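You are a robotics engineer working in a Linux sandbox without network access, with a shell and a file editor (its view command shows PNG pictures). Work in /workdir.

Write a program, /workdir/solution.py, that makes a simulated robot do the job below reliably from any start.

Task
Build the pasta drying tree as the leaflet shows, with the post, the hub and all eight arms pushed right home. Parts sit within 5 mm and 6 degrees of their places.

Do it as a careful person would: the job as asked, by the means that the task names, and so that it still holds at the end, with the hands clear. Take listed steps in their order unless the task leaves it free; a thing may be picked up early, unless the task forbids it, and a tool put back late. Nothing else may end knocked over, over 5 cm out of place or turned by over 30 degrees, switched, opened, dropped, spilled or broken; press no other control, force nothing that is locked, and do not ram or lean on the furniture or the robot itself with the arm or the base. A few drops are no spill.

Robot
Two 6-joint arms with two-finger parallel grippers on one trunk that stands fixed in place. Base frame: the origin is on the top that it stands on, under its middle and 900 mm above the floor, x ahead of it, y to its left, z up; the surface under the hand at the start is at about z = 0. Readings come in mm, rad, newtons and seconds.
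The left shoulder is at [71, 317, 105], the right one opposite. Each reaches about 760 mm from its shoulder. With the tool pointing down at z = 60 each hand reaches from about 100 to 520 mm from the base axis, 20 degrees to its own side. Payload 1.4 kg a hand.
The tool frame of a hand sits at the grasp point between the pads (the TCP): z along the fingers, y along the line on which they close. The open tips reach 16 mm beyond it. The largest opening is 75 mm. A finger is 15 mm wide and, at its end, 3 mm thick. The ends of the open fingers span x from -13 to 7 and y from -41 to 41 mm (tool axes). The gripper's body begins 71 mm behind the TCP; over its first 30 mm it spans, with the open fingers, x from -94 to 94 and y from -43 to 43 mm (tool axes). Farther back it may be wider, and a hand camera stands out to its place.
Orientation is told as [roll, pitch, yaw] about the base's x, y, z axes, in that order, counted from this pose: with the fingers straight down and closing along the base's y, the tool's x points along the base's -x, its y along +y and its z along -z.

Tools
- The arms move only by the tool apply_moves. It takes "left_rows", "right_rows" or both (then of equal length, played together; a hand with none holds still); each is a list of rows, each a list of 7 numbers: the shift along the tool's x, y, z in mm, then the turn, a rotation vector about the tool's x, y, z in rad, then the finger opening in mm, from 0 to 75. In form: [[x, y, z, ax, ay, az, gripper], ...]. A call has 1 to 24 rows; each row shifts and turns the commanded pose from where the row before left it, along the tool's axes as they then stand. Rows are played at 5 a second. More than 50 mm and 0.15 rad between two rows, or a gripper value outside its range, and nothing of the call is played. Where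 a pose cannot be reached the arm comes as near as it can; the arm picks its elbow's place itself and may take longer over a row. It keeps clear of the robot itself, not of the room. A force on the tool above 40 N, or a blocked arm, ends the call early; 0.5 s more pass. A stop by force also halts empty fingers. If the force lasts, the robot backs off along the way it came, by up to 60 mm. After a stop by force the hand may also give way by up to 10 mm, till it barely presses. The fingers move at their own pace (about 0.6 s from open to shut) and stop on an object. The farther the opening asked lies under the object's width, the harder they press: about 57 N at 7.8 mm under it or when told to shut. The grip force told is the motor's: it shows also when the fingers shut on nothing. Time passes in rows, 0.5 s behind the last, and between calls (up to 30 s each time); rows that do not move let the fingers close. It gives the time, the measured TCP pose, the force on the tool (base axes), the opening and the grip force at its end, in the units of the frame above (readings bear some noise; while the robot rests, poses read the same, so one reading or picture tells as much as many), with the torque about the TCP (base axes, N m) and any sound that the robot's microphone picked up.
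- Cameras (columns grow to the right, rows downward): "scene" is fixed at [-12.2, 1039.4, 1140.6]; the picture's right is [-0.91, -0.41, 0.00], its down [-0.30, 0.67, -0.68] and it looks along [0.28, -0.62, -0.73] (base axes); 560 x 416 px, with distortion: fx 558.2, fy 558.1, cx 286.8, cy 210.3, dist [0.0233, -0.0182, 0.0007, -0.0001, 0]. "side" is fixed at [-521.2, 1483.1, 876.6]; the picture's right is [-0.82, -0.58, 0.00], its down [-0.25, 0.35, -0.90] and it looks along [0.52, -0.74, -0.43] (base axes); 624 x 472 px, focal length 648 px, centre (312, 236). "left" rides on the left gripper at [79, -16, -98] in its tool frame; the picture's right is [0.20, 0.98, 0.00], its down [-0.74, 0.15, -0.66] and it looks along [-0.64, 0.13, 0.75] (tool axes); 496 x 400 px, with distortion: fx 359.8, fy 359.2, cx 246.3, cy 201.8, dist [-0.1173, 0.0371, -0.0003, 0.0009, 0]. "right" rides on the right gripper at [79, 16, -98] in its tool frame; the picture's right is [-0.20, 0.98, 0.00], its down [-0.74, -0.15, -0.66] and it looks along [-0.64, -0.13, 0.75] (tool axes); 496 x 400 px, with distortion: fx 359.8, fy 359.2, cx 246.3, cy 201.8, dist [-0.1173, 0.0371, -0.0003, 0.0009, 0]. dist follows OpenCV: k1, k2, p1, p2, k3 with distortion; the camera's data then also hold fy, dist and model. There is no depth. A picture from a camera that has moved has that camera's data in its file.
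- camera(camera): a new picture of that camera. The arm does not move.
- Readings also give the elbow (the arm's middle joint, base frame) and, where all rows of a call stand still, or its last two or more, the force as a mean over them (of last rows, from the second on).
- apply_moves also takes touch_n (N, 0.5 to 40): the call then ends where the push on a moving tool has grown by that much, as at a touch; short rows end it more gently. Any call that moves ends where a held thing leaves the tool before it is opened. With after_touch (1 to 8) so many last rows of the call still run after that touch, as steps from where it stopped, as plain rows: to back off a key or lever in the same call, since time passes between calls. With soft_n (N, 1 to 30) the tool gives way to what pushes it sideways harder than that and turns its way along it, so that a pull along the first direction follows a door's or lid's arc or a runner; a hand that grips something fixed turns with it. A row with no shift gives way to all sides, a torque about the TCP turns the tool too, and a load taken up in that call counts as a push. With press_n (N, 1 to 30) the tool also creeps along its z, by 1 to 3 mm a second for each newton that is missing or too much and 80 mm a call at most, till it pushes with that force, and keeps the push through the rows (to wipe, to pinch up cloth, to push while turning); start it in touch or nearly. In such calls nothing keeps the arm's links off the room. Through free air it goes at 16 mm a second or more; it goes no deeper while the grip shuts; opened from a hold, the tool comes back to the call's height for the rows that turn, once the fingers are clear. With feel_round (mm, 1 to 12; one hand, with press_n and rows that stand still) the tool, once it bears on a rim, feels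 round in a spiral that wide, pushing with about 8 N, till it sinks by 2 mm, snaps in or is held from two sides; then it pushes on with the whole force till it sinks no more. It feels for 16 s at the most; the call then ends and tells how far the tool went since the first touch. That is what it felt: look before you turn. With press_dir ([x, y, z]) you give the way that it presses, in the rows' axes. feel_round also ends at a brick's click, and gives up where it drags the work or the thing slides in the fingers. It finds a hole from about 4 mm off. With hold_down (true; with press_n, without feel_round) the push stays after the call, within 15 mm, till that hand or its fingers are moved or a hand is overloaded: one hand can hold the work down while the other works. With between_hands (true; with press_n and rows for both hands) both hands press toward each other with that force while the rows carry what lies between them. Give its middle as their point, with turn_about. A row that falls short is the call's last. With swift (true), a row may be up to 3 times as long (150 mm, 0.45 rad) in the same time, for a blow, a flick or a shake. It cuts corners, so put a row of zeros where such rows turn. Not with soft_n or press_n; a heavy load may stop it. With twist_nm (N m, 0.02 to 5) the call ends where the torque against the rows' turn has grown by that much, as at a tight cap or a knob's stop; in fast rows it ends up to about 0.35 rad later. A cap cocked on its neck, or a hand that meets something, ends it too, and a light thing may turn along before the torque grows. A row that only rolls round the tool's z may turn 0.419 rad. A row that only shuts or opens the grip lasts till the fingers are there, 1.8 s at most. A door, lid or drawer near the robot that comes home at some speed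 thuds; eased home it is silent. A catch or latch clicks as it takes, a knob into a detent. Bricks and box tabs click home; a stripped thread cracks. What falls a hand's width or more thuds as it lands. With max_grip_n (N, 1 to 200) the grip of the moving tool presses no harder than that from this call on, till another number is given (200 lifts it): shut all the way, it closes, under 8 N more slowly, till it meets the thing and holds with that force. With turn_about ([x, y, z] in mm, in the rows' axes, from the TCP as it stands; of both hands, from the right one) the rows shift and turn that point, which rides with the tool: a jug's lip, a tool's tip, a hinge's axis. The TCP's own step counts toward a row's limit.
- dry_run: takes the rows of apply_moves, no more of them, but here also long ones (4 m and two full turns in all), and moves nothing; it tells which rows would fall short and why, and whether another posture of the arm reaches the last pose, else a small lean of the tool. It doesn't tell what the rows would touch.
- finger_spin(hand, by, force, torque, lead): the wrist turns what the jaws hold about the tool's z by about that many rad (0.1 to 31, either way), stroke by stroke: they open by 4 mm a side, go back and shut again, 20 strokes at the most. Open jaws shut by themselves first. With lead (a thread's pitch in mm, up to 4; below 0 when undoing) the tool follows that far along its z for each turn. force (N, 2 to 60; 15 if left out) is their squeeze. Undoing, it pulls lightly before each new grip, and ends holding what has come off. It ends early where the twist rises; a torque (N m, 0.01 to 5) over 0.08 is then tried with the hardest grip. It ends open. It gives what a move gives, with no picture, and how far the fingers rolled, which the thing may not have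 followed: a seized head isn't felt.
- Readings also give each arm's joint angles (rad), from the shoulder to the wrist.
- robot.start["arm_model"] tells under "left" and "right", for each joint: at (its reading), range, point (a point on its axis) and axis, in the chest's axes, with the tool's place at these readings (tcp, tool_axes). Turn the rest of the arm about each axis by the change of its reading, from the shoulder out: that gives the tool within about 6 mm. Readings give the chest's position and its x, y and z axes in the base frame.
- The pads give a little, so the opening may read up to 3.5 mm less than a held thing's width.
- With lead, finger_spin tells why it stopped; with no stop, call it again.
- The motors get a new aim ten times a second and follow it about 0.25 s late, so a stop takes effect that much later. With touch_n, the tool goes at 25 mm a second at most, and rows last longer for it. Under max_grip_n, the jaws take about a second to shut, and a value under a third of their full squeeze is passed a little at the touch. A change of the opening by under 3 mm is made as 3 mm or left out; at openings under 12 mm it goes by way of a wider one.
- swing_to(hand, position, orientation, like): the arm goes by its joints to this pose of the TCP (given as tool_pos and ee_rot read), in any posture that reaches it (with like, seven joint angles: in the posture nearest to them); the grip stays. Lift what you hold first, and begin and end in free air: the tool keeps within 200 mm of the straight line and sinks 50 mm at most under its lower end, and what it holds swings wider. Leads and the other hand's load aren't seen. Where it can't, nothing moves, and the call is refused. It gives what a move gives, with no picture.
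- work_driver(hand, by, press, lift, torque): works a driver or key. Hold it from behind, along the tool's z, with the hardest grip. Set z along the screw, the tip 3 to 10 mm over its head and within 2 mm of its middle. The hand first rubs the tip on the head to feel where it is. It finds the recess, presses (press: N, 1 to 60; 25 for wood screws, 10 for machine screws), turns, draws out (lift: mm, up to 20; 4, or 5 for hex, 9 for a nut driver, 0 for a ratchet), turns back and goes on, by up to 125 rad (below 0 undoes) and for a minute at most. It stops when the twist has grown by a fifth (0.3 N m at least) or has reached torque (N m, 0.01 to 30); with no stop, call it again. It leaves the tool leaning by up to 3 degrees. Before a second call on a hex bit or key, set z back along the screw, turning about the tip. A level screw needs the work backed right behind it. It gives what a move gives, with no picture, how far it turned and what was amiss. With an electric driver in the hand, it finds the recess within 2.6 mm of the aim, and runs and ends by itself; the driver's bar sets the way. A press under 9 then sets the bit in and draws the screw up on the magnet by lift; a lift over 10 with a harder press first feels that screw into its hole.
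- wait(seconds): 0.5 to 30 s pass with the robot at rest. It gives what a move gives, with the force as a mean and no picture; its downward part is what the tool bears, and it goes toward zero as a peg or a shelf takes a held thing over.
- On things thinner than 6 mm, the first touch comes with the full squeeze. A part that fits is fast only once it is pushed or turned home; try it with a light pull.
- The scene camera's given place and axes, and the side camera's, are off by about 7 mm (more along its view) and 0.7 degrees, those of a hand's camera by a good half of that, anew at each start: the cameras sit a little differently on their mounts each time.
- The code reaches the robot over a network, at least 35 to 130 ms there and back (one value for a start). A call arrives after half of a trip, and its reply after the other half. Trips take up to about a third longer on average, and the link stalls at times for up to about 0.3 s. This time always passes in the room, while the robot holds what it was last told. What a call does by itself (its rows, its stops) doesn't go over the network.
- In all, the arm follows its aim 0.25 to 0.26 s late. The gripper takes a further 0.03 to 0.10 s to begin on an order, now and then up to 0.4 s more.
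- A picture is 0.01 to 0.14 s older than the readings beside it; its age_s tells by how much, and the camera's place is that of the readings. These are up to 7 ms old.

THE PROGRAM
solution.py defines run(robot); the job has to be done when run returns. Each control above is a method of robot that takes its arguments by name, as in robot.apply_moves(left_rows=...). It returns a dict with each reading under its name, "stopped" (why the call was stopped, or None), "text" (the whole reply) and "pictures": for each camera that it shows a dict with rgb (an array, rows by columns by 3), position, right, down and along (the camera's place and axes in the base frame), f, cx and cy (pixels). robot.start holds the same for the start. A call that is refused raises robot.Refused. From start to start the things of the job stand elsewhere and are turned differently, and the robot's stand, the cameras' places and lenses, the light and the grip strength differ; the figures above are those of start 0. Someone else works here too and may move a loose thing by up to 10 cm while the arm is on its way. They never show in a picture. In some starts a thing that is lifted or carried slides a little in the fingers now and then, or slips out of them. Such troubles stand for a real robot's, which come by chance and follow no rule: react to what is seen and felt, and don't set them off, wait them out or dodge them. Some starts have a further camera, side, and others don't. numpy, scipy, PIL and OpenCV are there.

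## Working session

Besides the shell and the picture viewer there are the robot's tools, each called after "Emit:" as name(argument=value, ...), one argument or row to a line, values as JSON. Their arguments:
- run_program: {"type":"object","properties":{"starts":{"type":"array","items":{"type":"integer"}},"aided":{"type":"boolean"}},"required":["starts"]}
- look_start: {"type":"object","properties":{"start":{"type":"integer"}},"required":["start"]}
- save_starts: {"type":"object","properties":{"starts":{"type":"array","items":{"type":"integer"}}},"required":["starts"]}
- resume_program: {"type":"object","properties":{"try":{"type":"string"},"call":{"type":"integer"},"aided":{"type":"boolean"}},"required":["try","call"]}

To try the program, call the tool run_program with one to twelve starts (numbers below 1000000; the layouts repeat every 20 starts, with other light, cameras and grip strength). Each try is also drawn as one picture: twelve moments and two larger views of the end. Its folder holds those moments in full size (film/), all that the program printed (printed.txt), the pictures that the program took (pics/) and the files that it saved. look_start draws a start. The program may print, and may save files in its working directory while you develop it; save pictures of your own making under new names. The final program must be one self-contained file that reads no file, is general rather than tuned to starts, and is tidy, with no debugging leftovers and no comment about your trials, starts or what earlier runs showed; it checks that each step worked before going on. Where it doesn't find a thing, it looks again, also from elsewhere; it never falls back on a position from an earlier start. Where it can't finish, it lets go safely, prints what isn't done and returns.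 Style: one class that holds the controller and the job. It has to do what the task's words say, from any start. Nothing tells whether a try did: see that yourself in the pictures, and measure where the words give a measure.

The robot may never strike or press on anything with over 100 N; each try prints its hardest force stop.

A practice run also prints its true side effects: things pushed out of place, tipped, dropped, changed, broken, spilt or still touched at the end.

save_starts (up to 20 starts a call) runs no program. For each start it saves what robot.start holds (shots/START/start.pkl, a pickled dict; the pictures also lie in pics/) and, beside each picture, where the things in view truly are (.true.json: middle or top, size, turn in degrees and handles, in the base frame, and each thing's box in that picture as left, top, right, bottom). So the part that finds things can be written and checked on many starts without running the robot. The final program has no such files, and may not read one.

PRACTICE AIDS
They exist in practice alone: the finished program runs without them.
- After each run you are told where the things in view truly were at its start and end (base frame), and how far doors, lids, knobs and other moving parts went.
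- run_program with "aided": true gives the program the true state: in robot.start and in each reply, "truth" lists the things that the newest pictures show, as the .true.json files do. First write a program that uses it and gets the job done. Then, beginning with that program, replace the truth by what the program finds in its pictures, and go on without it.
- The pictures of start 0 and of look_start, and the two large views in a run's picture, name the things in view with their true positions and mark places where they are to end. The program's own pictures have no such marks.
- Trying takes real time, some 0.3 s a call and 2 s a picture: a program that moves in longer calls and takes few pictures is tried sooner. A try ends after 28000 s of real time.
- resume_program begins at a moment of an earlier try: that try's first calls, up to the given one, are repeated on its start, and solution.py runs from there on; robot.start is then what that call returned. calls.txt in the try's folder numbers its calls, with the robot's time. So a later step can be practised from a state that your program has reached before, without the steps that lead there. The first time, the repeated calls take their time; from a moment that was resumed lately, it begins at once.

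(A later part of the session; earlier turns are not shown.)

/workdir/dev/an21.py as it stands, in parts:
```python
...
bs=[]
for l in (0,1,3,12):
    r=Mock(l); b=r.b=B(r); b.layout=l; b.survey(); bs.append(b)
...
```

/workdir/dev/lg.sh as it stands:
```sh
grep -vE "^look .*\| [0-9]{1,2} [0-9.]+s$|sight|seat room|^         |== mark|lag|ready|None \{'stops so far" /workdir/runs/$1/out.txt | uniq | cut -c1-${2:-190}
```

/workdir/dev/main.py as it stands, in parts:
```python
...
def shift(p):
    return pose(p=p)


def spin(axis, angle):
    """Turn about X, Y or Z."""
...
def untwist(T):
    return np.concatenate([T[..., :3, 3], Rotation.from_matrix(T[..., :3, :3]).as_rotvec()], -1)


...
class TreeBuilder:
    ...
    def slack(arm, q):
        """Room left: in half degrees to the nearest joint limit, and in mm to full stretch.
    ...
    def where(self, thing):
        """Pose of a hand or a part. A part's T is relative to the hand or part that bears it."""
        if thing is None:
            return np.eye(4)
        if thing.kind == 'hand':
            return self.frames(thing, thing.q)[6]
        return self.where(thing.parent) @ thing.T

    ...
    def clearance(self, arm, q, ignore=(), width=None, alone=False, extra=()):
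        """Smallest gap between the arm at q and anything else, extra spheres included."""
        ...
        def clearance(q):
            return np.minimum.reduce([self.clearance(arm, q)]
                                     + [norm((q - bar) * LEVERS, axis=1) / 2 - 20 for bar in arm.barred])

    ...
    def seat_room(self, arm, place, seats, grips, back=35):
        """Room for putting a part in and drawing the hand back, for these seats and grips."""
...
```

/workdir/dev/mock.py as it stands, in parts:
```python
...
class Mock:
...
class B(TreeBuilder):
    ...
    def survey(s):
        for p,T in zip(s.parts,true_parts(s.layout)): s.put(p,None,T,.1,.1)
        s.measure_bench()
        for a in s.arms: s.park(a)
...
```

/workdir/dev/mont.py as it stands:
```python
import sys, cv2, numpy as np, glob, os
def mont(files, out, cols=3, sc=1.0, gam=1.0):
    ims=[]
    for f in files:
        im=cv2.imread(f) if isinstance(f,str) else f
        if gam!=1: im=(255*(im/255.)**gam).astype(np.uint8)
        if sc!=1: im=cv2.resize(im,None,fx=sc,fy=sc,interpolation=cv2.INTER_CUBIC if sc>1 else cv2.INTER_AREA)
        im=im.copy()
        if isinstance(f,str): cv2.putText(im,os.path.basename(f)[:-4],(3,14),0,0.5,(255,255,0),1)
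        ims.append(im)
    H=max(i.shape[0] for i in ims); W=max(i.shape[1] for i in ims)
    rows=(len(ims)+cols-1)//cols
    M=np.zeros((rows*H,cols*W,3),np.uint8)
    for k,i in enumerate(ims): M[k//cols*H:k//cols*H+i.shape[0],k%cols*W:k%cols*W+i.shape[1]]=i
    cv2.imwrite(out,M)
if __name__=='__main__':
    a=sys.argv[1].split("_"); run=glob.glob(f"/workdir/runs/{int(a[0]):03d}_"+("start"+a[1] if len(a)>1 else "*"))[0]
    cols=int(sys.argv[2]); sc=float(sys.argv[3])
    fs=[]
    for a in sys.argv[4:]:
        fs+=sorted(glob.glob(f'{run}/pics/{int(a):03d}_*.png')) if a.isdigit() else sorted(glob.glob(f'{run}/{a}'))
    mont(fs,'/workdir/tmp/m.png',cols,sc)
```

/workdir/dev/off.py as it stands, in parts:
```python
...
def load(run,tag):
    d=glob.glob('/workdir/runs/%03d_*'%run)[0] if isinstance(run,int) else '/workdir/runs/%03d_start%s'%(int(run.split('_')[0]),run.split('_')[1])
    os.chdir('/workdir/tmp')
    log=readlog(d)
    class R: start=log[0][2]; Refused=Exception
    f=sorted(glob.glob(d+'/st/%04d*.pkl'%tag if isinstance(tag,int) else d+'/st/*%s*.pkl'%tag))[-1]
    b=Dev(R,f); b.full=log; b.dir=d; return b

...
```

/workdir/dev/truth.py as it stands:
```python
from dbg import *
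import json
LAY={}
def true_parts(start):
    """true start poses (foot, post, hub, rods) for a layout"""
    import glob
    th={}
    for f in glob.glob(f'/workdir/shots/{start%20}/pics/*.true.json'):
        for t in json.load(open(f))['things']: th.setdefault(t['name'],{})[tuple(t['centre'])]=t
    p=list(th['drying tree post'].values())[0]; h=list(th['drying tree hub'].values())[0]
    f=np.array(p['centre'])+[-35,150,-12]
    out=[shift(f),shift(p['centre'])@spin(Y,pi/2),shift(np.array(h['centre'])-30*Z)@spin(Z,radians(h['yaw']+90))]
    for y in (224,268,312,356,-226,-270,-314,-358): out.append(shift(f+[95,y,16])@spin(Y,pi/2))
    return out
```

View /workdir/tmp/m.png

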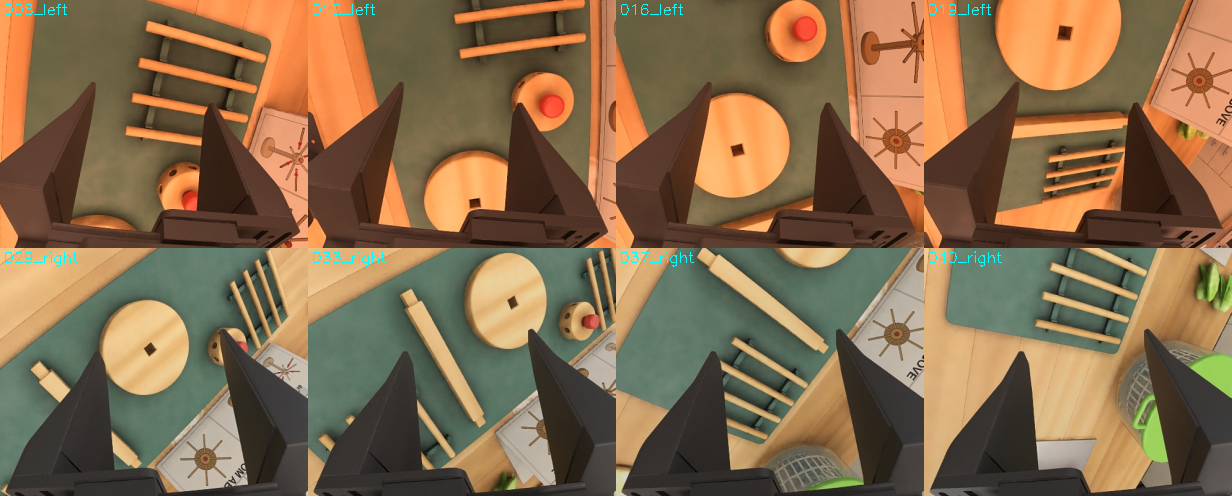

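```bash
cd /workdir; grep -vE "^== mark" runs/037_start62/out.txt | head -50 | cut -c1-150; echo ......; sh dev/lg.sh 037_start68 170 | head -40
```

```text
look 4 l    | 0 1.1s
look 6 l    | 0 1.2s
look 8 l    | 0 1.5s
look 10 l    | 0 1.7s
look 14 r post:new rod3:new   | 0 3.5s
look 16 r post:15.7 hub:new   | 15 2.3s
look 18 r post:1.2 rod4:new rod5:new   | 1 1.6s
look 20 r rod4:3.5 rod5:5.8 rod6:new rod7:new   | 1 1.4s
look 24 l    | 0 0.7s
look 26 l rod3:20.0   | 5 0.9s
look 28 l rod3:9.0   | 32 0.9s
look 31 l    | 1 0.9s
look 34 l    | 9 0.9s
look 38 r rod5:3.1 rod7:2.7   | 2 1.3s
look 40 r post:0.7 rod4:1.1 rod5:0.6 rod6:1.6 rod7:0.7   | 2 1.3s
look 42 r post:1.1 rod4:0.7 rod5:0.5 rod6:0.6 rod7:1.0   | 1 1.4s
look 44 r foot:new post:1.8 hub:5.9   | 9 1.8s
look 46 r foot:1.6 hub:1.8 rod3:1.8   | 5 1.3s
look 51 l rod3:5.8   | 2 1.1s
look 53 l rod3:10.7   | 44 1.1s
look 55 l rod3:4.8   | 6 1.2s
look 58 l rod3:3.9   | 6 1.3s
look 60 l    | 0 1.1s
look 64 r post:1.4 rod4:1.2 rod5:1.2 rod6:1.1 rod7:1.1   | 1 1.3s
look 67 r post:1.6 rod4:1.6 rod5:1.5 rod6:1.5 rod7:1.5   | 3 1.2s
look 69 r foot:0.8 post:0.7 rod4:0.7 rod6:0.7   | 2 1.2s
look 71 r foot:0.8 post:0.7   | 1 1.3s
look 73 r foot:1.2 hub:1.9 rod3:1.7 rod8:new rod9:new   | 5 1.7s
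look 79 l rod3:0.8 rod8:9.4 rod9:12.1   | 6 1.4s
look 81 l rod3:4.6 rod8:4.5   | 27 1.2s
look 83 l    | 0 1.4s
look 86 l    | 0 1.6s
look 90 r foot:1.6 post:1.6 hub:1.7   | 5 1.8s
look 92 r foot:1.6 post:1.3 rod4:1.2 rod5:1.2 rod6:1.2   | 3 1.3s
look 94 r foot:1.8 post:1.3 rod4:1.3 rod5:1.1 rod6:1.2 rod7:1.0   | 4 1.4s
look 96 r foot:0.5 post:0.4 rod4:0.4 rod5:0.3 rod6:0.3 rod7:0.3   | 4 1.6s
look 100 l rod9:4.1   | 6 1.1s
look 102 l rod8:2.2 rod9:3.1   | 9 1.3s
look 105 l rod3:2.7 rod8:2.8   | 9 1.1s
look 107 l    | 0 1.0s
look 109 l rod6:2.2   | 1 1.5s
look 114 r post:0.8 rod4:0.7 rod5:0.5 rod6:0.6 rod7:0.4   | 2 1.4s
look 116 r post:2.0 rod4:1.8 rod5:1.5 rod6:1.6 rod7:1.4   | 10 1.2s
look 119 r foot:0.5 post:0.6 hub:0.6 rod4:0.6 rod5:0.6 rod6:0.6   | 3 1.5s
look 121 r foot:0.7 post:0.6 hub:1.0   | 1 1.3s
look 123 r foot:1.1 hub:1.6 rod3:1.7 rod8:1.9   | 4 1.9s
look 128 l rod3:9.4 rod8:9.2 rod9:9.0   | 27 1.1s
look 131 l rod3:0.9 rod8:0.9   | 2 1.1s
look 133 l    | 4 1.0s
look 135 l    | 0 1.1s
......
job post 1 [313.03 111.98  20.62] place 0 right [ 6.5  0.  30. ] [-0.92  0.   -0.38] -0.92 19.5
   TRUE new place drying tree foot [350.0, 207.0, 21.0] -97.0 0
   inspect 0 2 1.0 0.58 0
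job hub 2 [411.83 406.25   8.38] place 1 left [ 0.  0. 53.] [ 0.81  0.11 -0.57] -0.82 32.8
   ! 133 stopped in row 6 (left hand): the held thing left the tool; the commanded pose is now the measured one {'heard': 'thud', 'stopped in row 6 (left hand)': 'the hel
Setback: the move was stopped: stopped in row 6 (left hand): the held thing left the tool; the commanded pose is now the measured one.
   TRUE new place drying tree hub [447.0, 346.0, 38.0] 0.0 0
job hub 2 [454.38 336.22   6.44] place 1 left [ 0.  0. 53.] [ 0.74  0.2  -0.64] -0.77 30.7
   socket 0.0325990148953029
   inspect 1 1 0.0 0.73 0
job rod 7 [369.4   35.28  24.42] place 8 right [ 5.  0. 36.] [-0.71  0.   -0.71] 0.71 24.2
   inspect 8 2 1.3 0.53 0
job rod 8 [368.65  -8.89  23.84] place 6 right [ 5.  0. 24.] [-0.97  0.    0.26] -0.97 7.0
   dry right : row 19, 20, 21 (row 19: the arm would meet the other arm; short by 4.0 mm and 0.035 rad; no clear posture reaches the last pose from here; it does with the
   dry right : row 22, 23 (row 22: the arm would meet the other arm; short by 21.0 mm and 0.052 rad; no clear posture reaches the last pose from here; it does with the to
   dry right : row 15, 16, 17, 18 (row 15: the arm would meet the other arm; short by 11.0 mm and 0.052 rad; no clear posture reaches the last pose from here; it does wit
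   dry right : row 16, 17, 18 (row 16: the arm would meet the other arm; short by 16.0 mm and 0.122 rad; no clear posture reaches the last pose from here; it does with th
   dry right : row 17, 18, 19 (row 17: the arm would meet the other arm; short by 24.0 mm and 0.087 rad; no clear posture reaches the last pose from here; it does with th
   dry right : row 16, 17 (row 16: the arm would meet the other arm; short by 13.0 mm and 0.122 rad; no clear posture reaches the last pose from here; it does with the to
   dry right : row 22, 23 (row 22: the arm would meet the other arm; short by 5.0 mm and 0.017 rad; no clear posture reaches the last pose from here; it does with the too
Setback: there is no clear way for the right arm.
   dry right : row 22, 23, 24 (row 22: the arm would meet the other arm; short by 11.0 mm and 0.105 rad; no clear posture reaches the last pose from here; it does with th
   dry right : row 21, 22, 23 (row 21: the arm would meet the other arm; short by 8.0 mm and 0.017 rad; no clear posture reaches the last pose from here; it does with the
   dry right : row 15, 16, 17, 18, 19 (row 15: the arm would meet the other arm; short by 8.0 mm and 0.017 rad; no clear posture reaches the last pose from here; it does 
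   dry right : row 10, 11, 12, 13 (row 10: the arm would meet the other arm; short by 23.0 mm and 0.052 rad; no clear posture reaches the last pose from here; it does wit
   dry right : row 24 (row 24: the arm would meet the other arm; short by 10.0 mm and 0.035 rad; no clear posture reaches the last pose from here; it does with the tool t
   dry right : row 20, 21 (row 20: the arm would meet the other arm; short by 27.0 mm and 0.07 rad; no clear posture reaches the last pose from here; it does with the too
Setback: there is no clear way for the right arm.
   dry right : row 14, 15 (row 14: the arm would meet the other arm; short by 9.0 mm and 0.035 rad; no clear posture reaches the last pose from here; it does with the too
   dry right : row 17, 18, 19, 20, 21 (row 17: the arm would meet the other arm; short by 7.0 mm and 0.017 rad; no clear posture reaches the last pose from here; it does 
   dry right : row 17, 18 (row 17: the arm would meet the other arm; short by 28.0 mm and 0.087 rad; no clear posture reaches the last pose from here; it does with the to
   dry right : row 15, 16, 17, 18, 19 (row 15: the arm would meet the other arm; short by 14.0 mm and 0.035 rad; no clear posture reaches the last pose from here; it does
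   dry right : row 13, 14, 15, 16, 17, 18, 19 (row 13: the arm would meet the other arm; short by 16.0 mm and 0.052 rad; no clear posture reaches the last pose from here;
   dry right : row 14, 15, 16 (row 14: the arm would meet the other arm; short by 22.0 mm and 0.087 rad; no clear posture reaches the last pose from here; it does with th
   dry right : row 19, 20, 21, 22, 23, 24 (row 19: the arm would meet the other arm; short by 3.0 mm and 0.052 rad; no clear posture reaches the last pose from here; it d
   dry right : row 19, 20, 21 (row 19: the arm would meet the other arm; short by 7.0 mm and 0.07 rad; no clear posture reaches the last pose from here; it does with the 
   dry right : row 13, 14, 15 (row 13: the arm would meet the other arm; short by 7.0 mm and 0.017 rad; no clear posture reaches the last pose from here; it does with the
   dry right : row 17, 18 (row 17: the arm would meet the other arm; short by 18.0 mm and 0.122 rad; no clear posture reaches the last pose from here; it does with the to
   dry right : row 17, 18, 19 (row 17: the arm would meet the other arm; short by 9.0 mm and 0.017 rad; no clear posture reaches the last pose from here; it does with the
   dry right : row 15, 16, 17, 18, 19, 20, 21, 22 (row 15: the arm would meet the other arm; short by 10.0 mm and 0.017 rad; another posture of the arm reaches the last p
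```

```bash
cd /workdir/dev; cat > an22.py <<'E'
from off import *
seen=set()
for d in sorted(glob.glob('/workdir/runs/0[23]*_start*'))[::-1]:
    st=d.split('start')[1]
    if st in seen: continue
    row=[]
    for cam in ('left','right'):
        fs=sorted(glob.glob(d+f'/pics/0[0-4]?_{cam}.png'))
        if len(fs)<4: break
        ims=np.array([cv2.imread(f)[:,:,::-1] for f in fs[:5]]).astype(float)
        f0=ims[0]; box=[np.concatenate([im[260:330,40:110].reshape(-1,3),im[260:330,340:420].reshape(-1,3)]) for im in ims]
        fin=[np.median(b,0) for b in box]
        px=ims[1:,:200].reshape(-1,3); wb=px/np.mean(fin,0)*np.mean(fin)
        g=np.median(px[(wb[:,1]>wb[:,0]*1.1)&(wb[:,2]>wb[:,0]*.95)&(px.sum(1)<450)],0); w=np.median(px[(wb[:,0]>wb[:,2]*1.4)&(px.sum(1)>400)],0)
        c=lambda v:'%.2f %.2f'%(v[0]/v[1],v[2]/v[1])
        row.append('fin0 %s all %s (%3.0f) board %s (%3.0f) wood %s (%3.0f)'%(c(fin[0]),c(np.mean(fin[1:],0)),np.mean(fin),c(g),g[1],c(w),w[0]))
    if len(row)==2: seen.add(st); print(st.rjust(3),' | '.join(row))
E
python an22.py
```

```text
 68 fin0 1.06 0.88 all 1.05 0.84 ( 46) board 0.76 0.81 (112) wood 1.21 0.63 (225) | fin0 1.06 0.89 all 1.01 0.90 ( 72) board 0.77 0.81 (111) wood 1.24 0.62 (221)
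 62 fin0 1.61 0.68 all 1.69 0.61 ( 48) board 1.11 0.68 ( 96) wood 1.88 0.49 (239) | fin0 1.17 0.87 all 1.09 0.94 ( 54) board 0.79 0.87 (119) wood 1.25 0.67 (225)
 72 fin0 1.07 0.96 all 1.05 0.94 ( 54) board 0.74 0.90 (121) wood 1.25 0.68 (232) | fin0 1.03 0.91 all 0.98 0.95 ( 66) board 0.74 0.87 (122) wood 1.21 0.68 (233)
 67 fin0 1.02 0.92 all 1.12 0.84 ( 50) board 0.79 0.79 (117) wood 1.26 0.61 (237) | fin0 1.14 0.89 all 1.10 0.89 ( 55) board 0.79 0.79 ( 96) wood 1.30 0.62 (220)
 66 fin0 1.02 0.94 all 1.09 0.87 ( 50) board 0.75 0.86 (109) wood 1.27 0.66 (206) | fin0 1.02 0.96 all 0.99 1.01 ( 57) board 0.73 0.91 (111) wood 1.20 0.70 (201)
 65 fin0 1.09 0.83 all 1.07 0.86 ( 53) board 0.76 0.84 (122) wood 1.23 0.65 (216) | fin0 1.15 0.86 all 1.07 0.92 ( 80) board 0.80 0.82 (140) wood 1.27 0.63 (254)
 64 fin0 1.14 0.86 all 1.11 0.90 ( 66) board 0.80 0.83 (127) wood 1.30 0.63 (230) | fin0 1.14 0.90 all 1.10 0.90 ( 66) board 0.83 0.81 (124) wood 1.33 0.63 (250)
 63 fin0 1.14 0.84 all 1.22 0.83 ( 53) board 0.84 0.76 (114) wood 1.35 0.58 (237) | fin0 1.13 0.85 all 1.05 0.88 ( 59) board 0.80 0.79 (115) wood 1.28 0.61 (226)
 61 fin0 1.00 0.97 all 1.03 0.92 ( 54) board 0.74 0.87 (126) wood 1.21 0.69 (227) | fin0 1.05 0.95 all 0.99 0.99 ( 73) board 0.75 0.88 (126) wood 1.21 0.69 (248)
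 60 fin0 1.08 0.84 all 1.11 0.82 ( 69) board 0.78 0.83 (144) wood 1.27 0.61 (251) | fin0 1.15 0.85 all 1.10 0.88 ( 59) board 0.78 0.80 (111) wood 1.27 0.62 (216)
 52 fin0 1.02 0.97 all 1.05 0.92 ( 49) board 0.75 0.86 (106) wood 1.19 0.67 (215) | fin0 1.01 0.99 all 0.99 0.97 ( 82) board 0.75 0.88 (125) wood 1.18 0.68 (235)
 50 fin0 0.98 0.98 all 1.02 0.96 ( 57) board 0.73 0.87 (121) wood 1.21 0.68 (218) | fin0 1.06 0.94 all 1.04 0.96 ( 65) board 0.76 0.84 (119) wood 1.25 0.65 (232)
 49 fin0 1.16 0.89 all 1.10 0.93 ( 54) board 0.77 0.89 (119) wood 1.27 0.69 (219) | fin0 1.09 0.95 all 1.03 0.98 ( 54) board 0.73 0.92 (108) wood 1.17 0.73 (205)
 38 fin0 1.10 0.93 all 1.12 0.88 ( 57) board 0.78 0.86 (128) wood 1.27 0.65 (243) | fin0 1.19 0.87 all 1.10 0.91 ( 62) board 0.82 0.83 (106) wood 1.28 0.65 (221)
 36 fin0 1.07 0.92 all 1.08 0.89 ( 57) board 0.78 0.82 (111) wood 1.27 0.63 (235) | fin0 1.17 0.90 all 1.06 0.94 ( 66) board 0.79 0.82 (107) wood 1.34 0.62 (230)
 28 fin0 1.21 0.74 all 1.12 0.85 ( 49) board 0.79 0.80 (121) wood 1.29 0.60 (222) | fin0 1.30 0.70 all 1.05 0.87 ( 59) board 0.76 0.79 (120) wood 1.23 0.62 (223)
 24 fin0 1.03 1.04 all 1.00 1.02 ( 64) board 0.76 0.90 (126) wood 1.22 0.70 (247) | fin0 1.07 0.99 all 1.01 0.97 ( 85) board 0.81 0.86 (116) wood 1.31 0.67 (229)
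 21 fin0 1.15 0.87 all 1.18 0.84 ( 44) board 0.82 0.82 (114) wood 1.36 0.64 (235) | fin0 1.15 0.87 all 1.15 0.88 ( 55) board 0.85 0.82 (103) wood 1.35 0.64 (218)
 45 fin0 1.22 0.81 all 1.13 0.85 ( 55) board 0.83 0.80 (130) wood 1.32 0.61 (244) | fin0 1.10 0.90 all 1.08 0.88 ( 66) board 0.81 0.80 ( 97) wood 1.25 0.62 (225)
 34 fin0 0.87 1.00 all 0.91 0.96 ( 55) board 0.65 0.93 (125) wood 1.06 0.71 (204) | fin0 1.02 0.89 all 0.98 0.95 ( 71) board 0.74 0.86 (130) wood 1.20 0.67 (232)
 33 fin0 1.06 0.90 all 1.06 0.95 ( 63) board 0.76 0.85 (126) wood 1.24 0.67 (229) | fin0 1.11 0.89 all 1.03 0.93 ( 58) board 0.77 0.85 (116) wood 1.22 0.67 (217)
 32 fin0 1.03 0.94 all 1.06 0.86 ( 55) board 0.77 0.80 (121) wood 1.25 0.62 (247) | fin0 1.03 0.93 all 0.94 0.82 ( 65) board 0.80 0.78 ( 86) wood 1.24 0.63 (232)
 31 fin0 1.08 0.84 all 1.16 0.81 ( 46) board 0.81 0.79 (121) wood 1.29 0.60 (224) | fin0 1.18 0.80 all 1.11 0.86 ( 78) board 0.84 0.77 (118) wood 1.29 0.59 (244)
 27 fin0 1.11 0.89 all 1.13 0.82 ( 51) board 0.82 0.85 (123) wood 1.31 0.65 (226) | fin0 1.16 0.91 all 1.09 0.95 ( 75) board 0.81 0.86 (140) wood 1.28 0.67 (250)
 26 fin0 1.06 0.91 all 1.03 0.98 ( 65) board 0.74 0.89 (125) wood 1.22 0.69 (228) | fin0 1.19 0.90 all 1.04 0.95 ( 61) board 0.76 0.87 (123) wood 1.24 0.69 (233)
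 23 fin0 1.03 1.02 all 1.08 0.95 ( 51) board 0.76 0.91 (102) wood 1.25 0.71 (203) | fin0 1.52 0.98 all 1.00 0.85 (101) board 0.80 0.90 ( 93) wood 1.30 0.70 (200)
  8 fin0 1.04 0.88 all 1.08 0.87 ( 61) board 0.78 0.80 (123) wood 1.29 0.61 (233) | fin0 1.09 0.90 all 1.02 0.91 ( 61) board 0.76 0.81 ( 94) wood 1.19 0.65 (216)
 30 fin0 1.00 1.01 all 1.05 0.97 ( 75) board 0.78 0.85 (120) wood 1.27 0.66 (252) | fin0 1.07 0.97 all 1.07 0.94 ( 47) board 0.81 0.83 ( 78) wood 1.26 0.66 (187)
  3 fin0 1.09 0.86 all 1.11 0.84 ( 46) board 0.76 0.85 (108) wood 1.25 0.65 (191) | fin0 1.29 0.87 all 1.11 0.91 ( 64) board 0.81 0.84 (129) wood 1.31 0.64 (235)
 29 fin0 1.14 0.81 all 1.09 0.85 ( 47) board 0.77 0.83 (112) wood 1.27 0.62 (223) | fin0 1.11 0.86 all 1.06 0.91 ( 67) board 0.79 0.84 (123) wood 1.23 0.62 (228)
 25 fin0 1.02 0.96 all 1.01 1.00 ( 84) board 0.76 0.84 ( 96) wood 1.28 0.67 (215) | fin0 1.01 0.99 all 0.98 0.96 ( 63) board 0.76 0.86 ( 93) wood 1.22 0.67 (207)
 22 fin0 1.17 0.91 all 1.18 0.88 ( 54) board 0.85 0.81 (119) wood 1.38 0.62 (241) | fin0 1.14 0.84 all 1.03 0.87 ( 73) board 0.81 0.79 (105) wood 1.31 0.61 (220)
  1 fin0 1.02 0.95 all 1.02 0.93 ( 54) board 0.74 0.88 (113) wood 1.21 0.69 (230) | fin0 1.05 0.97 all 0.99 0.95 ( 69) board 0.75 0.87 (104) wood 1.23 0.67 (218)
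```

```bash
cd /workdir; grep -n -A200 "job rod 8" runs/037_start68/out.txt | grep -v " dry " | cut -c1-160 | head -60; cd dev; cat > an23.py <<'E'
from off import *
b=load('37_68','job')
print(b.where(b.foot)[:3,3],np.degrees(untwist(b.where(b.hub))[5]))
for a in b.arms: print(a.name,np.degrees(a.q).round(),np.degrees(a.goal).round(),[np.degrees(x).round() for x in a.barred],b.clearance(a,np.array([a.q]+a.barred)))
print(b.job and b.job.setbacks)
E
python an23.py
```

```text
127:job rod 8 [368.65  -8.89  23.84] place 6 right [ 5.  0. 24.] [-0.97  0.    0.26] -0.97 7.0
128-look 231 r rod8:1.4 rod9:1.5 rod10:1.5   | 5 0.6s
129-look 233 r rod8:1.2 rod9:1.2 rod10:1.2   | 11 0.4s
130-look 238 r rod8:0.3 rod9:0.1 rod10:0.1   | 0 0.5s
131-   seat room 5.0
139-Setback: there is no clear way for the right arm.
140-== mark 240 job t 599.0
141-   seat room 5.0
148-Setback: there is no clear way for the right arm.
149-== mark 241 job t 604.0
150-   seat room 5.0
163-Setback: there is no clear way for the right arm.
164-== mark 242 job t 610.1
165-look 244 r rod8:0.1 rod9:1.3 rod10:1.3   | 4 0.6s
166-look 249 r rod8:0.8 rod9:0.3 rod10:0.3   | 0 0.6s
167-== mark 249 job t 622.3
168:job rod 8 [368.67  -8.18  24.38] place 6 right [5. 0. 0.] [-0.99  0.    0.13] -0.99 7.0
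169-look 252 r foot:1.2 rod8:0.8 rod9:0.8 rod10:0.8   | 3 0.6s
170-look 254 r rod8:0.2 rod9:0.3 rod10:0.3   | 1 0.6s
171-look 259 r foot:0.5 rod8:0.9 rod9:0.3 rod10:0.3   | 1 0.6s
172-   seat room 5.0
175-Setback: there is no clear way for the right arm.
176-== mark 261 job t 651.6
177-   seat room 5.0
182-Setback: there is no clear way for the right arm.
183-== mark 262 job t 654.1
184-   seat room 5.0
188-Setback: there is no clear way for the right arm.
189-== mark 263 job t 656.9
190-look 265 r foot:1.7 rod8:0.0 rod9:1.2 rod10:1.2   | 5 0.6s
191-look 270 r foot:0.5 rod8:0.7 rod9:0.5 rod10:0.5   | 1 0.7s
192-== mark 270 job t 669.3
193:job rod 8 [368.71  -8.24  24.59] place 6 right [ 5.  0. 36.] [-1.  0.  0.] 1.0 6.6
194-look 273 r foot:1.1 rod8:1.0 rod9:1.1 rod10:1.0   | 4 0.6s
195-look 275 r rod8:3.4 rod9:0.5 rod10:0.4   | 2 0.7s
196-look 280 r foot:1.1 rod8:1.3 rod9:0.8 rod10:0.8   | 4 0.6s
197-   seat room 5.0
205-Setback: there is no clear way for the right arm.
206-== mark 282 job t 699.1
207-   seat room 5.0
215-Setback: there is no clear way for the right arm.
216-== mark 283 job t 701.2
217-   seat room 5.0
225-Setback: there is no clear way for the right arm.
226-== mark 284 job t 703.3
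227-look 286 r foot:3.2 rod8:0.2 rod9:2.2 rod10:2.1   | 14 0.6s
228-look 291 r foot:1.0 rod8:0.7 rod9:0.7 rod10:0.7   | 2 0.7s
229-== mark 291 job t 717.7
230:job rod 8 [370.95  -8.11  25.14] place 6 right [ 5.  0. 24.] [-0.97  0.    0.26] -0.97 5.6
231-look 294 r rod8:0.3 rod9:0.3 rod10:0.3   | 0 0.5s
232-look 296 r rod8:0.8 rod9:0.6 rod10:0.6   | 4 0.5s
233-look 301 r rod8:1.5 rod9:0.2 rod10:0.1   | 1 0.6s
234-   seat room 5.0
245-Setback: there is no clear way for the right arm.
246-== mark 303 job t 748.6
247-   seat room 5.0
256-Setback: there is no clear way for the right arm.
257-== mark 304 job t 751.2
258-   seat room 5.0
270-Setback: there is no clear way for the right arm.
[354.61 197.21   7.69] -13.255868316335025
left [  85. -120.  105.   75.   -0.   -0.] [  85. -120.  105.   75.    0.    0.] [] [34.58]
right [ 71. -66.  27.  72.  21. -59.] [ 72. -66.  29.  71.  21. -59.] [array([ 74., -66.,  31.,  68.,  21., -83.]), array([ 72., -62.,  33.,  69.,  25., -82.])] [34.58 19.24  3.53]
2
```

Emit:
save_starts(
  starts=[100,101,102,103,104,105,106,107,108,109,110,111,112,113,114,115,116,117,118,119],
)

```text
shots/100: start.pkl, pics/000_scene.true.json, pics/000_right.true.json, pics/000_left.true.json, pics/000_side.true.json
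shots/101: start.pkl, pics/000_scene.true.json, pics/000_right.true.json, pics/000_left.true.json, pics/000_side.true.json
shots/102: start.pkl, pics/000_scene.true.json, pics/000_right.true.json, pics/000_left.true.json, pics/000_side.true.json
shots/103: start.pkl, pics/000_scene.true.json, pics/000_right.true.json, pics/000_left.true.json, pics/000_side.true.json
shots/104: start.pkl, pics/000_scene.true.json, pics/000_right.true.json, pics/000_left.true.json, pics/000_side.true.json
shots/105: start.pkl, pics/000_scene.true.json, pics/000_right.true.json, pics/000_left.true.json, pics/000_side.true.json
shots/106: start.pkl, pics/000_scene.true.json, pics/000_right.true.json, pics/000_left.true.json, pics/000_side.true.json
shots/107: start.pkl, pics/000_scene.true.json, pics/000_right.true.json, pics/000_left.true.json, pics/000_side.true.json
shots/108: start.pkl, pics/000_scene.true.json, pics/000_right.true.json, pics/000_left.true.json, pics/000_side.true.json
shots/109: start.pkl, pics/000_scene.true.json, pics/000_right.true.json, pics/000_left.true.json, pics/000_side.true.json
shots/110: start.pkl, pics/000_scene.true.json, pics/000_right.true.json, pics/000_left.true.json, pics/000_side.true.json
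shots/111: start.pkl, pics/000_scene.true.json, pics/000_right.true.json, pics/000_left.true.json, pics/000_side.true.json
shots/112: start.pkl, pics/000_scene.true.json, pics/000_right.true.json, pics/000_left.true.json, pics/000_side.true.json
shots/113: start.pkl, pics/000_scene.true.json, pics/000_right.true.json, pics/000_left.true.json, pics/000_side.true.json
shots/114: start.pkl, pics/000_scene.true.json, pics/000_right.true.json, pics/000_left.true.json, pics/000_side.true.json
shots/115: start.pkl, pics/000_scene.true.json, pics/000_right.true.json, pics/000_left.true.json, pics/000_side.true.json
shots/116: start.pkl, pics/000_scene.true.json, pics/000_right.true.json, pics/000_left.true.json, pics/000_side.true.json
shots/117: start.pkl, pics/000_scene.true.json, pics/000_right.true.json, pics/000_left.true.json, pics/000_side.true.json
shots/118: start.pkl, pics/000_scene.true.json, pics/000_right.true.json, pics/000_left.true.json, pics/000_side.true.json
shots/119: start.pkl, pics/000_scene.true.json, pics/000_right.true.json, pics/000_left.true.json, pics/000_side.true.json
```

```bash
cd /workdir/dev; export OMP_NUM_THREADS=1; sed -i 's/for l in (0,1,3,12):/for l in (1,3,12):/' an21.py; (python an21.py "[(x,y,w) for x in (380,) for y in (170,185,200,215) for w in (-1,-5,-9,-13)]+[(355,197,-13)]" > ../tmp/a.txt & python an21.py "[(x,y,w) for x in (395,) for y in (170,185,200,215) for w in (-1,-5,-9,-13)]+[(365,185,-5)]" > ../tmp/b.txt; wait); cat ../tmp/a.txt ../tmp/b.txt
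```

```text
380 170 -1 L15 L15 L17 L18 L18 R18 R18 R11 | L15 L15 L17 L18 L15 L16 R18 R 6 | L15 L15 L17 L18 L18 R18 R18 L 4
380 170 -5 L15 L15 L17 L18 L18 R18 R18 R11 | L15 L15 L17 L18 L 7 L16 R15 R 7 | L15 L15 L17 L18 L18 R18 R18 R 8
380 170 -9 R15 L15 L16 L18 L18 R18 R18 R17 | R14 L15 L16 L18 R 8 L17 L15 R 8 | L15 L15 L16 L18 L18 R18 R18 R17
380 170 -13 R15 L15 L16 L18 L18 R18 R18 R18 | R15 L15 L16 L18 R12 L18 L15 R10 | L12 L15 L16 L18 L18 R18 R18 R12
380 185 -1 L15 L15 L17 L18 L18 R18 R18 R11 | L15 L15 L17 L18 L18 R18 R18 R 6 | L15 L15 L17 L18 L18 R18 R18 R 6
380 185 -5 R15 L15 L16 L18 L18 R18 R18 R11 | R15 L15 L16 L18 L14 L17 R18 R 9 | L15 L15 L16 L18 L18 R18 R18 R 9
380 185 -9 R15 L15 L16 L18 L18 R18 R18 R13 | R15 L15 L16 L18 R10 L17 R18 R13 | L14 L15 L16 L18 L18 R18 R18 R13
380 185 -13 R15 L15 L15 L18 L16 R18 R18 R18 | R15 L15 L15 L18 L16 L18 R15 R17 | R14 L15 L15 L18 L16 R18 R18 R17
380 200 -1 L15 L15 L16 L18 L18 R18 R18 R 9 | R14 L15 L16 L18 L18 L16 R18 R 7 | L15 L15 L16 L18 L18 R18 R18 R 6
380 200 -5 R15 L15 L16 L18 L18 R18 R18 R12 | R15 L15 L16 L18 L15 R18 R18 L 8 | L15 L15 L16 L18 L18 R18 R18 R 9
380 200 -9 R15 L15 L16 L18 L18 R18 R18 R13 | R13 L15 L16 L18 L17 L18 R15 R12 | L14 L15 L16 L18 L18 R18 R18 R12
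380 200 -13 R15 L15 L15 L18 L12 R18 R18 R17 | R15 L15 L15 L18 L12 L18 R16 R17 | R14 L15 L15 L18 L12 R18 R18 R17
380 215 -1 L15 L15 L16 L18 L18 R18 R18 R12 | L15 L15 L16 L18 L14 R18 R18 R12 | L15 L15 L16 L18 L18 R18 R18 L 5
380 215 -5 R15 L15 L16 L18 L18 R18 R18 R12 | R10 L15 L16 L18 L18 R18 R15 L 9 | R15 L15 L16 L18 L18 R18 R18 L 9
380 215 -9 R15 L15 L15 L18 L13 R18 R18 L12 | R15 L15 L15 L18 L13 R18 R16 L12 | R12 L15 L15 L18 L13 R18 R18 L12
380 215 -13 R15 L15 L15 L18 L10 R18 R18 R16 | R15 L15 L15 L18 L 9 L18 R16 R15 | R15 L15 L15 L18 L 9 L18 R18 R15
355 197 -13 R15 L15 L15 L18 L 8 R18 R18 R18 | R15 L15 L15 L18 L 8 L17 R16 R18 | R15 L15 L15 L18 L 8 L 9 R18 R17
395 170 -1 L15 L15 L17 L18 R18 R18 R18 R11 | L15 L15 L17 L18 L18 L16 R18 R 6 | L15 L15 L17 L18 L18 R18 R18 L 4
395 170 -5 L15 L15 L17 L18 R18 R18 R18 R11 | L15 L15 L17 L18 L18 L17 R12 R 6 | L15 L15 L17 L18 L18 R18 R18 L 4
395 170 -9 R15 L15 L16 L18 L18 L18 R18 R13 | L13 L15 L16 L18 L 9 L18 R15 R 8 | L13 L15 L16 L18 L18 R18 R18 R11
395 170 -13 R15 L14 L16 L18 R18 L18 R18 R17 | R 9 L13 L16 L18 L18 L18 R15 R 9 | R14 L13 L16 L18 R18 L18 R18 R11
395 185 -1 L15 L15 L17 L18 R18 R18 R18 R 7 | L15 L15 L17 L18 L18 R18 R18 R 6 | L15 L15 L17 L18 L18 R18 R18 R 6
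395 185 -5 R15 L15 L17 L18 L18 R18 R18 R11 | L14 L15 L17 L18 L18 R18 R18 R 6 | L14 L15 L17 L18 L18 R18 R18 R 6
395 185 -9 R15 L15 L16 L18 L18 L18 R18 R12 | R11 L15 L16 L18 L12 L18 R18 R10 | R11 L15 L16 L18 L18 R18 R18 R10
395 185 -13 R15 L12 L16 L18 L18 R18 R18 R17 | R14 L12 L16 L18 R14 L18 R18 R17 | R11 L12 L16 L18 L18 R18 R18 R17
395 200 -1 L15 L15 L17 L18 L18 R18 R18 R10 | L15 L15 L17 L18 L18 R18 R18 R 7 | L15 L15 L17 L18 L18 R18 R18 L 4
395 200 -5 R15 L15 L16 L18 L18 R18 R18 R12 | R14 L15 L16 L18 L18 R18 R18 L 7 | L14 L15 L16 L18 L18 R18 R18 L 7
395 200 -9 R15 L15 L16 L18 L18 R18 R18 R12 | R15 L15 L16 L18 L13 R18 R18 L 9 | R10 L15 L16 L18 L18 R18 R18 L 9
395 200 -13 R15 L12 L15 L18 L14 R18 R18 R13 | R15 L12 L15 L18 R14 L18 R18 R13 | R11 L12 L15 L18 L14 L18 R18 R13
395 215 -1 L15 L15 L16 L18 L18 R18 R18 R12 | L15 L15 L16 L18 L18 R18 R18 R12 | L15 L15 L16 L18 L18 R18 R18 L 4
395 215 -5 R15 L15 L16 L18 L18 R18 R18 R12 | R14 L15 L16 L18 L18 R18 R18 L 9 | L12 L15 L16 L18 L18 R18 R18 L 9
395 215 -9 R15 L15 L15 L18 L16 R18 R18 L12 | R15 L15 L15 L18 R12 L18 R18 L12 | R13 L15 L15 L18 L15 R18 R18 L12
395 215 -13 R15 L12 L15 L18 L12 R18 R18 L14 | R15 L12 L15 L18 R12 R18 R18 L14 | R11 L12 L15 L18 L12 R18 R18 L14
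365 185 -5 R15 L15 L16 L18 L18 R18 R18 R13 | R 9 L15 L16 L18 L18 L16 R15 R12 | L15 L15 L16 L18 L18 R18 R18 R13
```

Emit:
save_starts(
  starts=[120,121,122,123,124,125,126,127,128,129,130,131,132,133,134,135,136,137,138,139],
)

```text
shots/120: start.pkl, pics/000_scene.true.json, pics/000_right.true.json, pics/000_left.true.json, pics/000_side.true.json
shots/121: start.pkl, pics/000_scene.true.json, pics/000_right.true.json, pics/000_left.true.json, pics/000_side.true.json
shots/122: start.pkl, pics/000_scene.true.json, pics/000_right.true.json, pics/000_left.true.json, pics/000_side.true.json
shots/123: start.pkl, pics/000_scene.true.json, pics/000_right.true.json, pics/000_left.true.json, pics/000_side.true.json
shots/124: start.pkl, pics/000_scene.true.json, pics/000_right.true.json, pics/000_left.true.json, pics/000_side.true.json
shots/125: start.pkl, pics/000_scene.true.json, pics/000_right.true.json, pics/000_left.true.json, pics/000_side.true.json
shots/126: start.pkl, pics/000_scene.true.json, pics/000_right.true.json, pics/000_left.true.json, pics/000_side.true.json
shots/127: start.pkl, pics/000_scene.true.json, pics/000_right.true.json, pics/000_left.true.json, pics/000_side.true.json
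shots/128: start.pkl, pics/000_scene.true.json, pics/000_right.true.json, pics/000_left.true.json, pics/000_side.true.json
shots/129: start.pkl, pics/000_scene.true.json, pics/000_right.true.json, pics/000_left.true.json, pics/000_side.true.json
shots/130: start.pkl, pics/000_scene.true.json, pics/000_right.true.json, pics/000_left.true.json, pics/000_side.true.json
shots/131: start.pkl, pics/000_scene.true.json, pics/000_right.true.json, pics/000_left.true.json, pics/000_side.true.json
shots/132: start.pkl, pics/000_scene.true.json, pics/000_right.true.json, pics/000_left.true.json, pics/000_side.true.json
shots/133: start.pkl, pics/000_scene.true.json, pics/000_right.true.json, pics/000_left.true.json, pics/000_side.true.json
shots/134: start.pkl, pics/000_scene.true.json, pics/000_right.true.json, pics/000_left.true.json, pics/000_side.true.json
shots/135: start.pkl, pics/000_scene.true.json, pics/000_right.true.json, pics/000_left.true.json, pics/000_side.true.json
shots/136: start.pkl, pics/000_scene.true.json, pics/000_right.true.json, pics/000_left.true.json, pics/000_side.true.json
shots/137: start.pkl, pics/000_scene.true.json, pics/000_right.true.json, pics/000_left.true.json, pics/000_side.true.json
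shots/138: start.pkl, pics/000_scene.true.json, pics/000_right.true.json, pics/000_left.true.json, pics/000_side.true.json
shots/139: start.pkl, pics/000_scene.true.json, pics/000_right.true.json, pics/000_left.true.json, pics/000_side.true.json
```

```bash
cd /workdir/dev; export OMP_NUM_THREADS=1; cat > an24.py <<'E'
from mock import *
r=Mock(12); b=r.b=B(r); b.layout=12; b.survey()
print(np.degrees(b.left.limits).round())
for x,y,yaw in [(355,197,-13),(345,210,-15)]:
    b.foot.T=shift([x,y,8])@spin(Z,radians(yaw))
    for p in b.places[:2]:
        p.part=b.post if p.kind=='post' else b.hub; b.put(p.part,p.base,p.seats[0,0],.1,.1)
    g=KIT['rod'].grips; pl=b.places[6]; a=b.left
    room=b.seat_room(a,pl,pl.seats[0],g[:,None])
    for k in np.argsort(-room.ravel())[:40:5]:
        i,j=np.unravel_index(k,room.shape); S=b.where(b.hub)@pl.seats[0,j]
        q=b.aim(a,np.array([S@shift(-7*Z)@g[i],S@shift(36*Z)@g[i],S@g[i]@shift(-35*Z)]))
        print(room[i,j].round(1),g[i][:3,3],g[i][:3,2],j,np.degrees(q[1]).round(),b.slack(a,q),b.clearance(a,q,width=34,alone=True))
E
python an24.py; cat > an25.py <<'E'
from mock import *
out=[]
for n in list(range(20))+list(range(100,140))+eval(sys.argv[1]):
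    st=pickle.load(open(f'/workdir/shots/{n}/start.pkl','rb'))
    for c in ('left','right'):
        im=st['pictures'][c]['rgb'].astype(np.float32); box=np.concatenate([im[290:340,20:90].reshape(-1,3),im[290:340,370:440].reshape(-1,3)]); f=np.median(box,0)
        g=im.mean(2); hp=g-cv2.GaussianBlur(g,(0,0),2); gr=cv2.Sobel(cv2.GaussianBlur(g,(0,0),.5),-1,1,0)/8
        out.append((n,c=='right',f[0]/f[1],f[2]/f[1],f.mean(),g.mean(),(im.max(2)>253).mean()*100,1.48*np.median(abs(hp[290:340,20:90])),np.percentile(abs(gr),99.7)/g.std()*10))
A=np.array(out,float); names='r/g b/g fin mean sat noise sharp'.split()
for k,nm in enumerate(names):
    o=np.argsort(A[:,k+2]); f=lambda i:'%d%s:%.2f'%(A[i,0],'LR'[int(A[i,1])],A[i,k+2])
    print(nm,'med %.2f'%np.median(A[:,k+2]),' '.join(map(f,o[:4])),'...',' '.join(map(f,o[-5:])))
E
python an25.py "[]"
```

```text
[[-173. -178.    8.  -74.  -78. -118.]
 [ 148.   28.  161.  102.   78.  118.]]
8.4 [  5.   0. -12.] [-0.71  0.   -0.71] 2 [ -14. -120.   77.   94.   -8.   -9.] [26.65 15.3   8.35] [28.92 71.27 61.88]
3.0 [  5.   0. -12.] [-0.71  0.   -0.71] 6 [  13. -120.   83.   96.  -41.   -3.] [30.3  10.81  2.97] [28.01 66.79 61.63]
-2.3 [ 5.  0. 12.] [-0.71  0.   -0.71] 0 [ -32. -121.   75.  100.   12.  -16.] [16.82  3.56 -2.26] [53.13 73.65 75.09]
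-6.1 [ 5.  0. 24.] [-0.71  0.   -0.71] 0 [ -35. -122.   75.  102.   13.  -18.] [13.41 -0.76 -6.08] [64.9  71.2  72.57]
-10.2 [ 5.  0. 36.] [-0.71  0.   -0.71] 0 [ -38. -124.   74.  105.   15.  -21.] [  9.79  -5.54 -10.22] [76.72 69.51 69.77]
-12.8 [ 5.  0. 36.] [-0.71  0.   -0.71] 4 [   9. -126.   78.  105.  -30.    2.] [ 13.09  -6.41 -12.85] [73.   50.46 48.4 ]
-14.1 [5. 0. 0.] [-0.71  0.   -0.71] 8 [  25. -119.   86.  105.  -54.    6.] [ 24.97  -6.38 -14.08] [39.68 47.15 45.12]
-17.4 [ 5.  0. 12.] [-0.79  0.   -0.61] 0 [ -29. -115.   69.  106.    8.  -14.] [  1.98  -9.09 -17.42] [51.88 64.04 58.86]
3.1 [  5.   0. -12.] [-0.71  0.   -0.71] 0 [ -22. -121.   76.   97.    4.   -6.] [21.36  9.43  3.08] [29.83 68.54 62.21]
-3.2 [  5.   0. -12.] [-0.71  0.   -0.71] 4 [  10. -120.   79.  100.  -32.    5.] [20.79  3.44 -3.15] [28.34 56.53 58.72]
-8.8 [5. 0. 0.] [-0.71  0.   -0.71] 4 [  13. -121.   78.  103.  -33.    7.] [16.49 -2.65 -8.77] [40.16 49.65 51.45]
-13.0 [  5.   0. -12.] [-0.79  0.   -0.61] 0 [ -21. -114.   70.  104.    3.   -5.] [  5.84  -4.34 -13.04] [29.02 58.78 55.63]
-15.8 [5. 0. 0.] [-0.79  0.   -0.61] 0 [ -21. -116.   70.  106.    3.   -6.] [  3.21  -7.53 -15.83] [40.35 55.53 52.2 ]
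-18.7 [5. 0. 0.] [-0.71  0.   -0.71] 3 [ -54. -117.   76.  108.   38.  -20.] [  8.76 -13.45 -18.65] [40.16 49.88 53.98]
-21.9 [ 5.  0. 24.] [-0.79  0.   -0.61] 0 [ -23. -119.   70.  109.    4.   -7.] [ -2.54 -14.38 -21.89] [60.8  48.81 45.71]
-24.9 [  5.   0. -12.] [-0.71  0.   -0.71] 5 [ -60. -112.   77.  111.   48.  -22.] [  7.26 -19.4  -24.9 ] [28.01 41.35 45.74]
r/g med 1.09 16L:0.93 129L:0.94 2L:0.96 110L:0.97 ... 17L:1.26 138R:1.31 3R:1.35 136R:1.41 14R:1.91
b/g med 0.91 136R:0.68 111R:0.74 116R:0.76 3R:0.77 ... 110L:1.01 109L:1.02 121R:1.02 16L:1.03 121L:1.03
fin med 59.33 106L:38.67 15R:39.67 106R:39.67 15L:40.33 ... 118R:83.67 121R:88.00 120L:88.33 7R:96.33 104R:97.00
mean med 124.02 106L:95.68 130R:96.32 12L:96.71 1R:97.68 ... 7R:146.43 118R:151.49 16R:152.59 122R:161.07 104R:168.45
sat med 0.37 0L:0.00 1R:0.00 3L:0.00 8R:0.00 ... 118L:24.01 138L:29.03 111L:29.27 104R:46.18 122R:46.67
noise med 1.59 125R:0.82 12R:0.84 111R:0.85 123R:0.86 ... 10L:2.73 113L:2.78 9L:2.87 7L:2.98 14R:3.22
sharp med 7.71 132R:5.05 100R:5.13 117R:5.34 139R:5.50 ... 108L:10.69 10L:10.77 132L:10.83 129L:11.12 8L:11.78
```

```bash
cd /workdir/dev; python - <<'E'
from mont import *
L='104R 122R 111L 138L 14R 136R 106L 132R 104L 122L 118L 100R'.split()
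ims=[]
for t in L:
    im=cv2.imread('/workdir/shots/%s/pics/000_%s.png'%(t[:-1],{'L':'left','R':'right'}[t[-1]])); cv2.putText(im,t,(5,30),0,1,(255,255,0),2); ims.append(im)
mont(ims,'/workdir/tmp/m.png',4,0.55)
E
```

```text
(no output)
```

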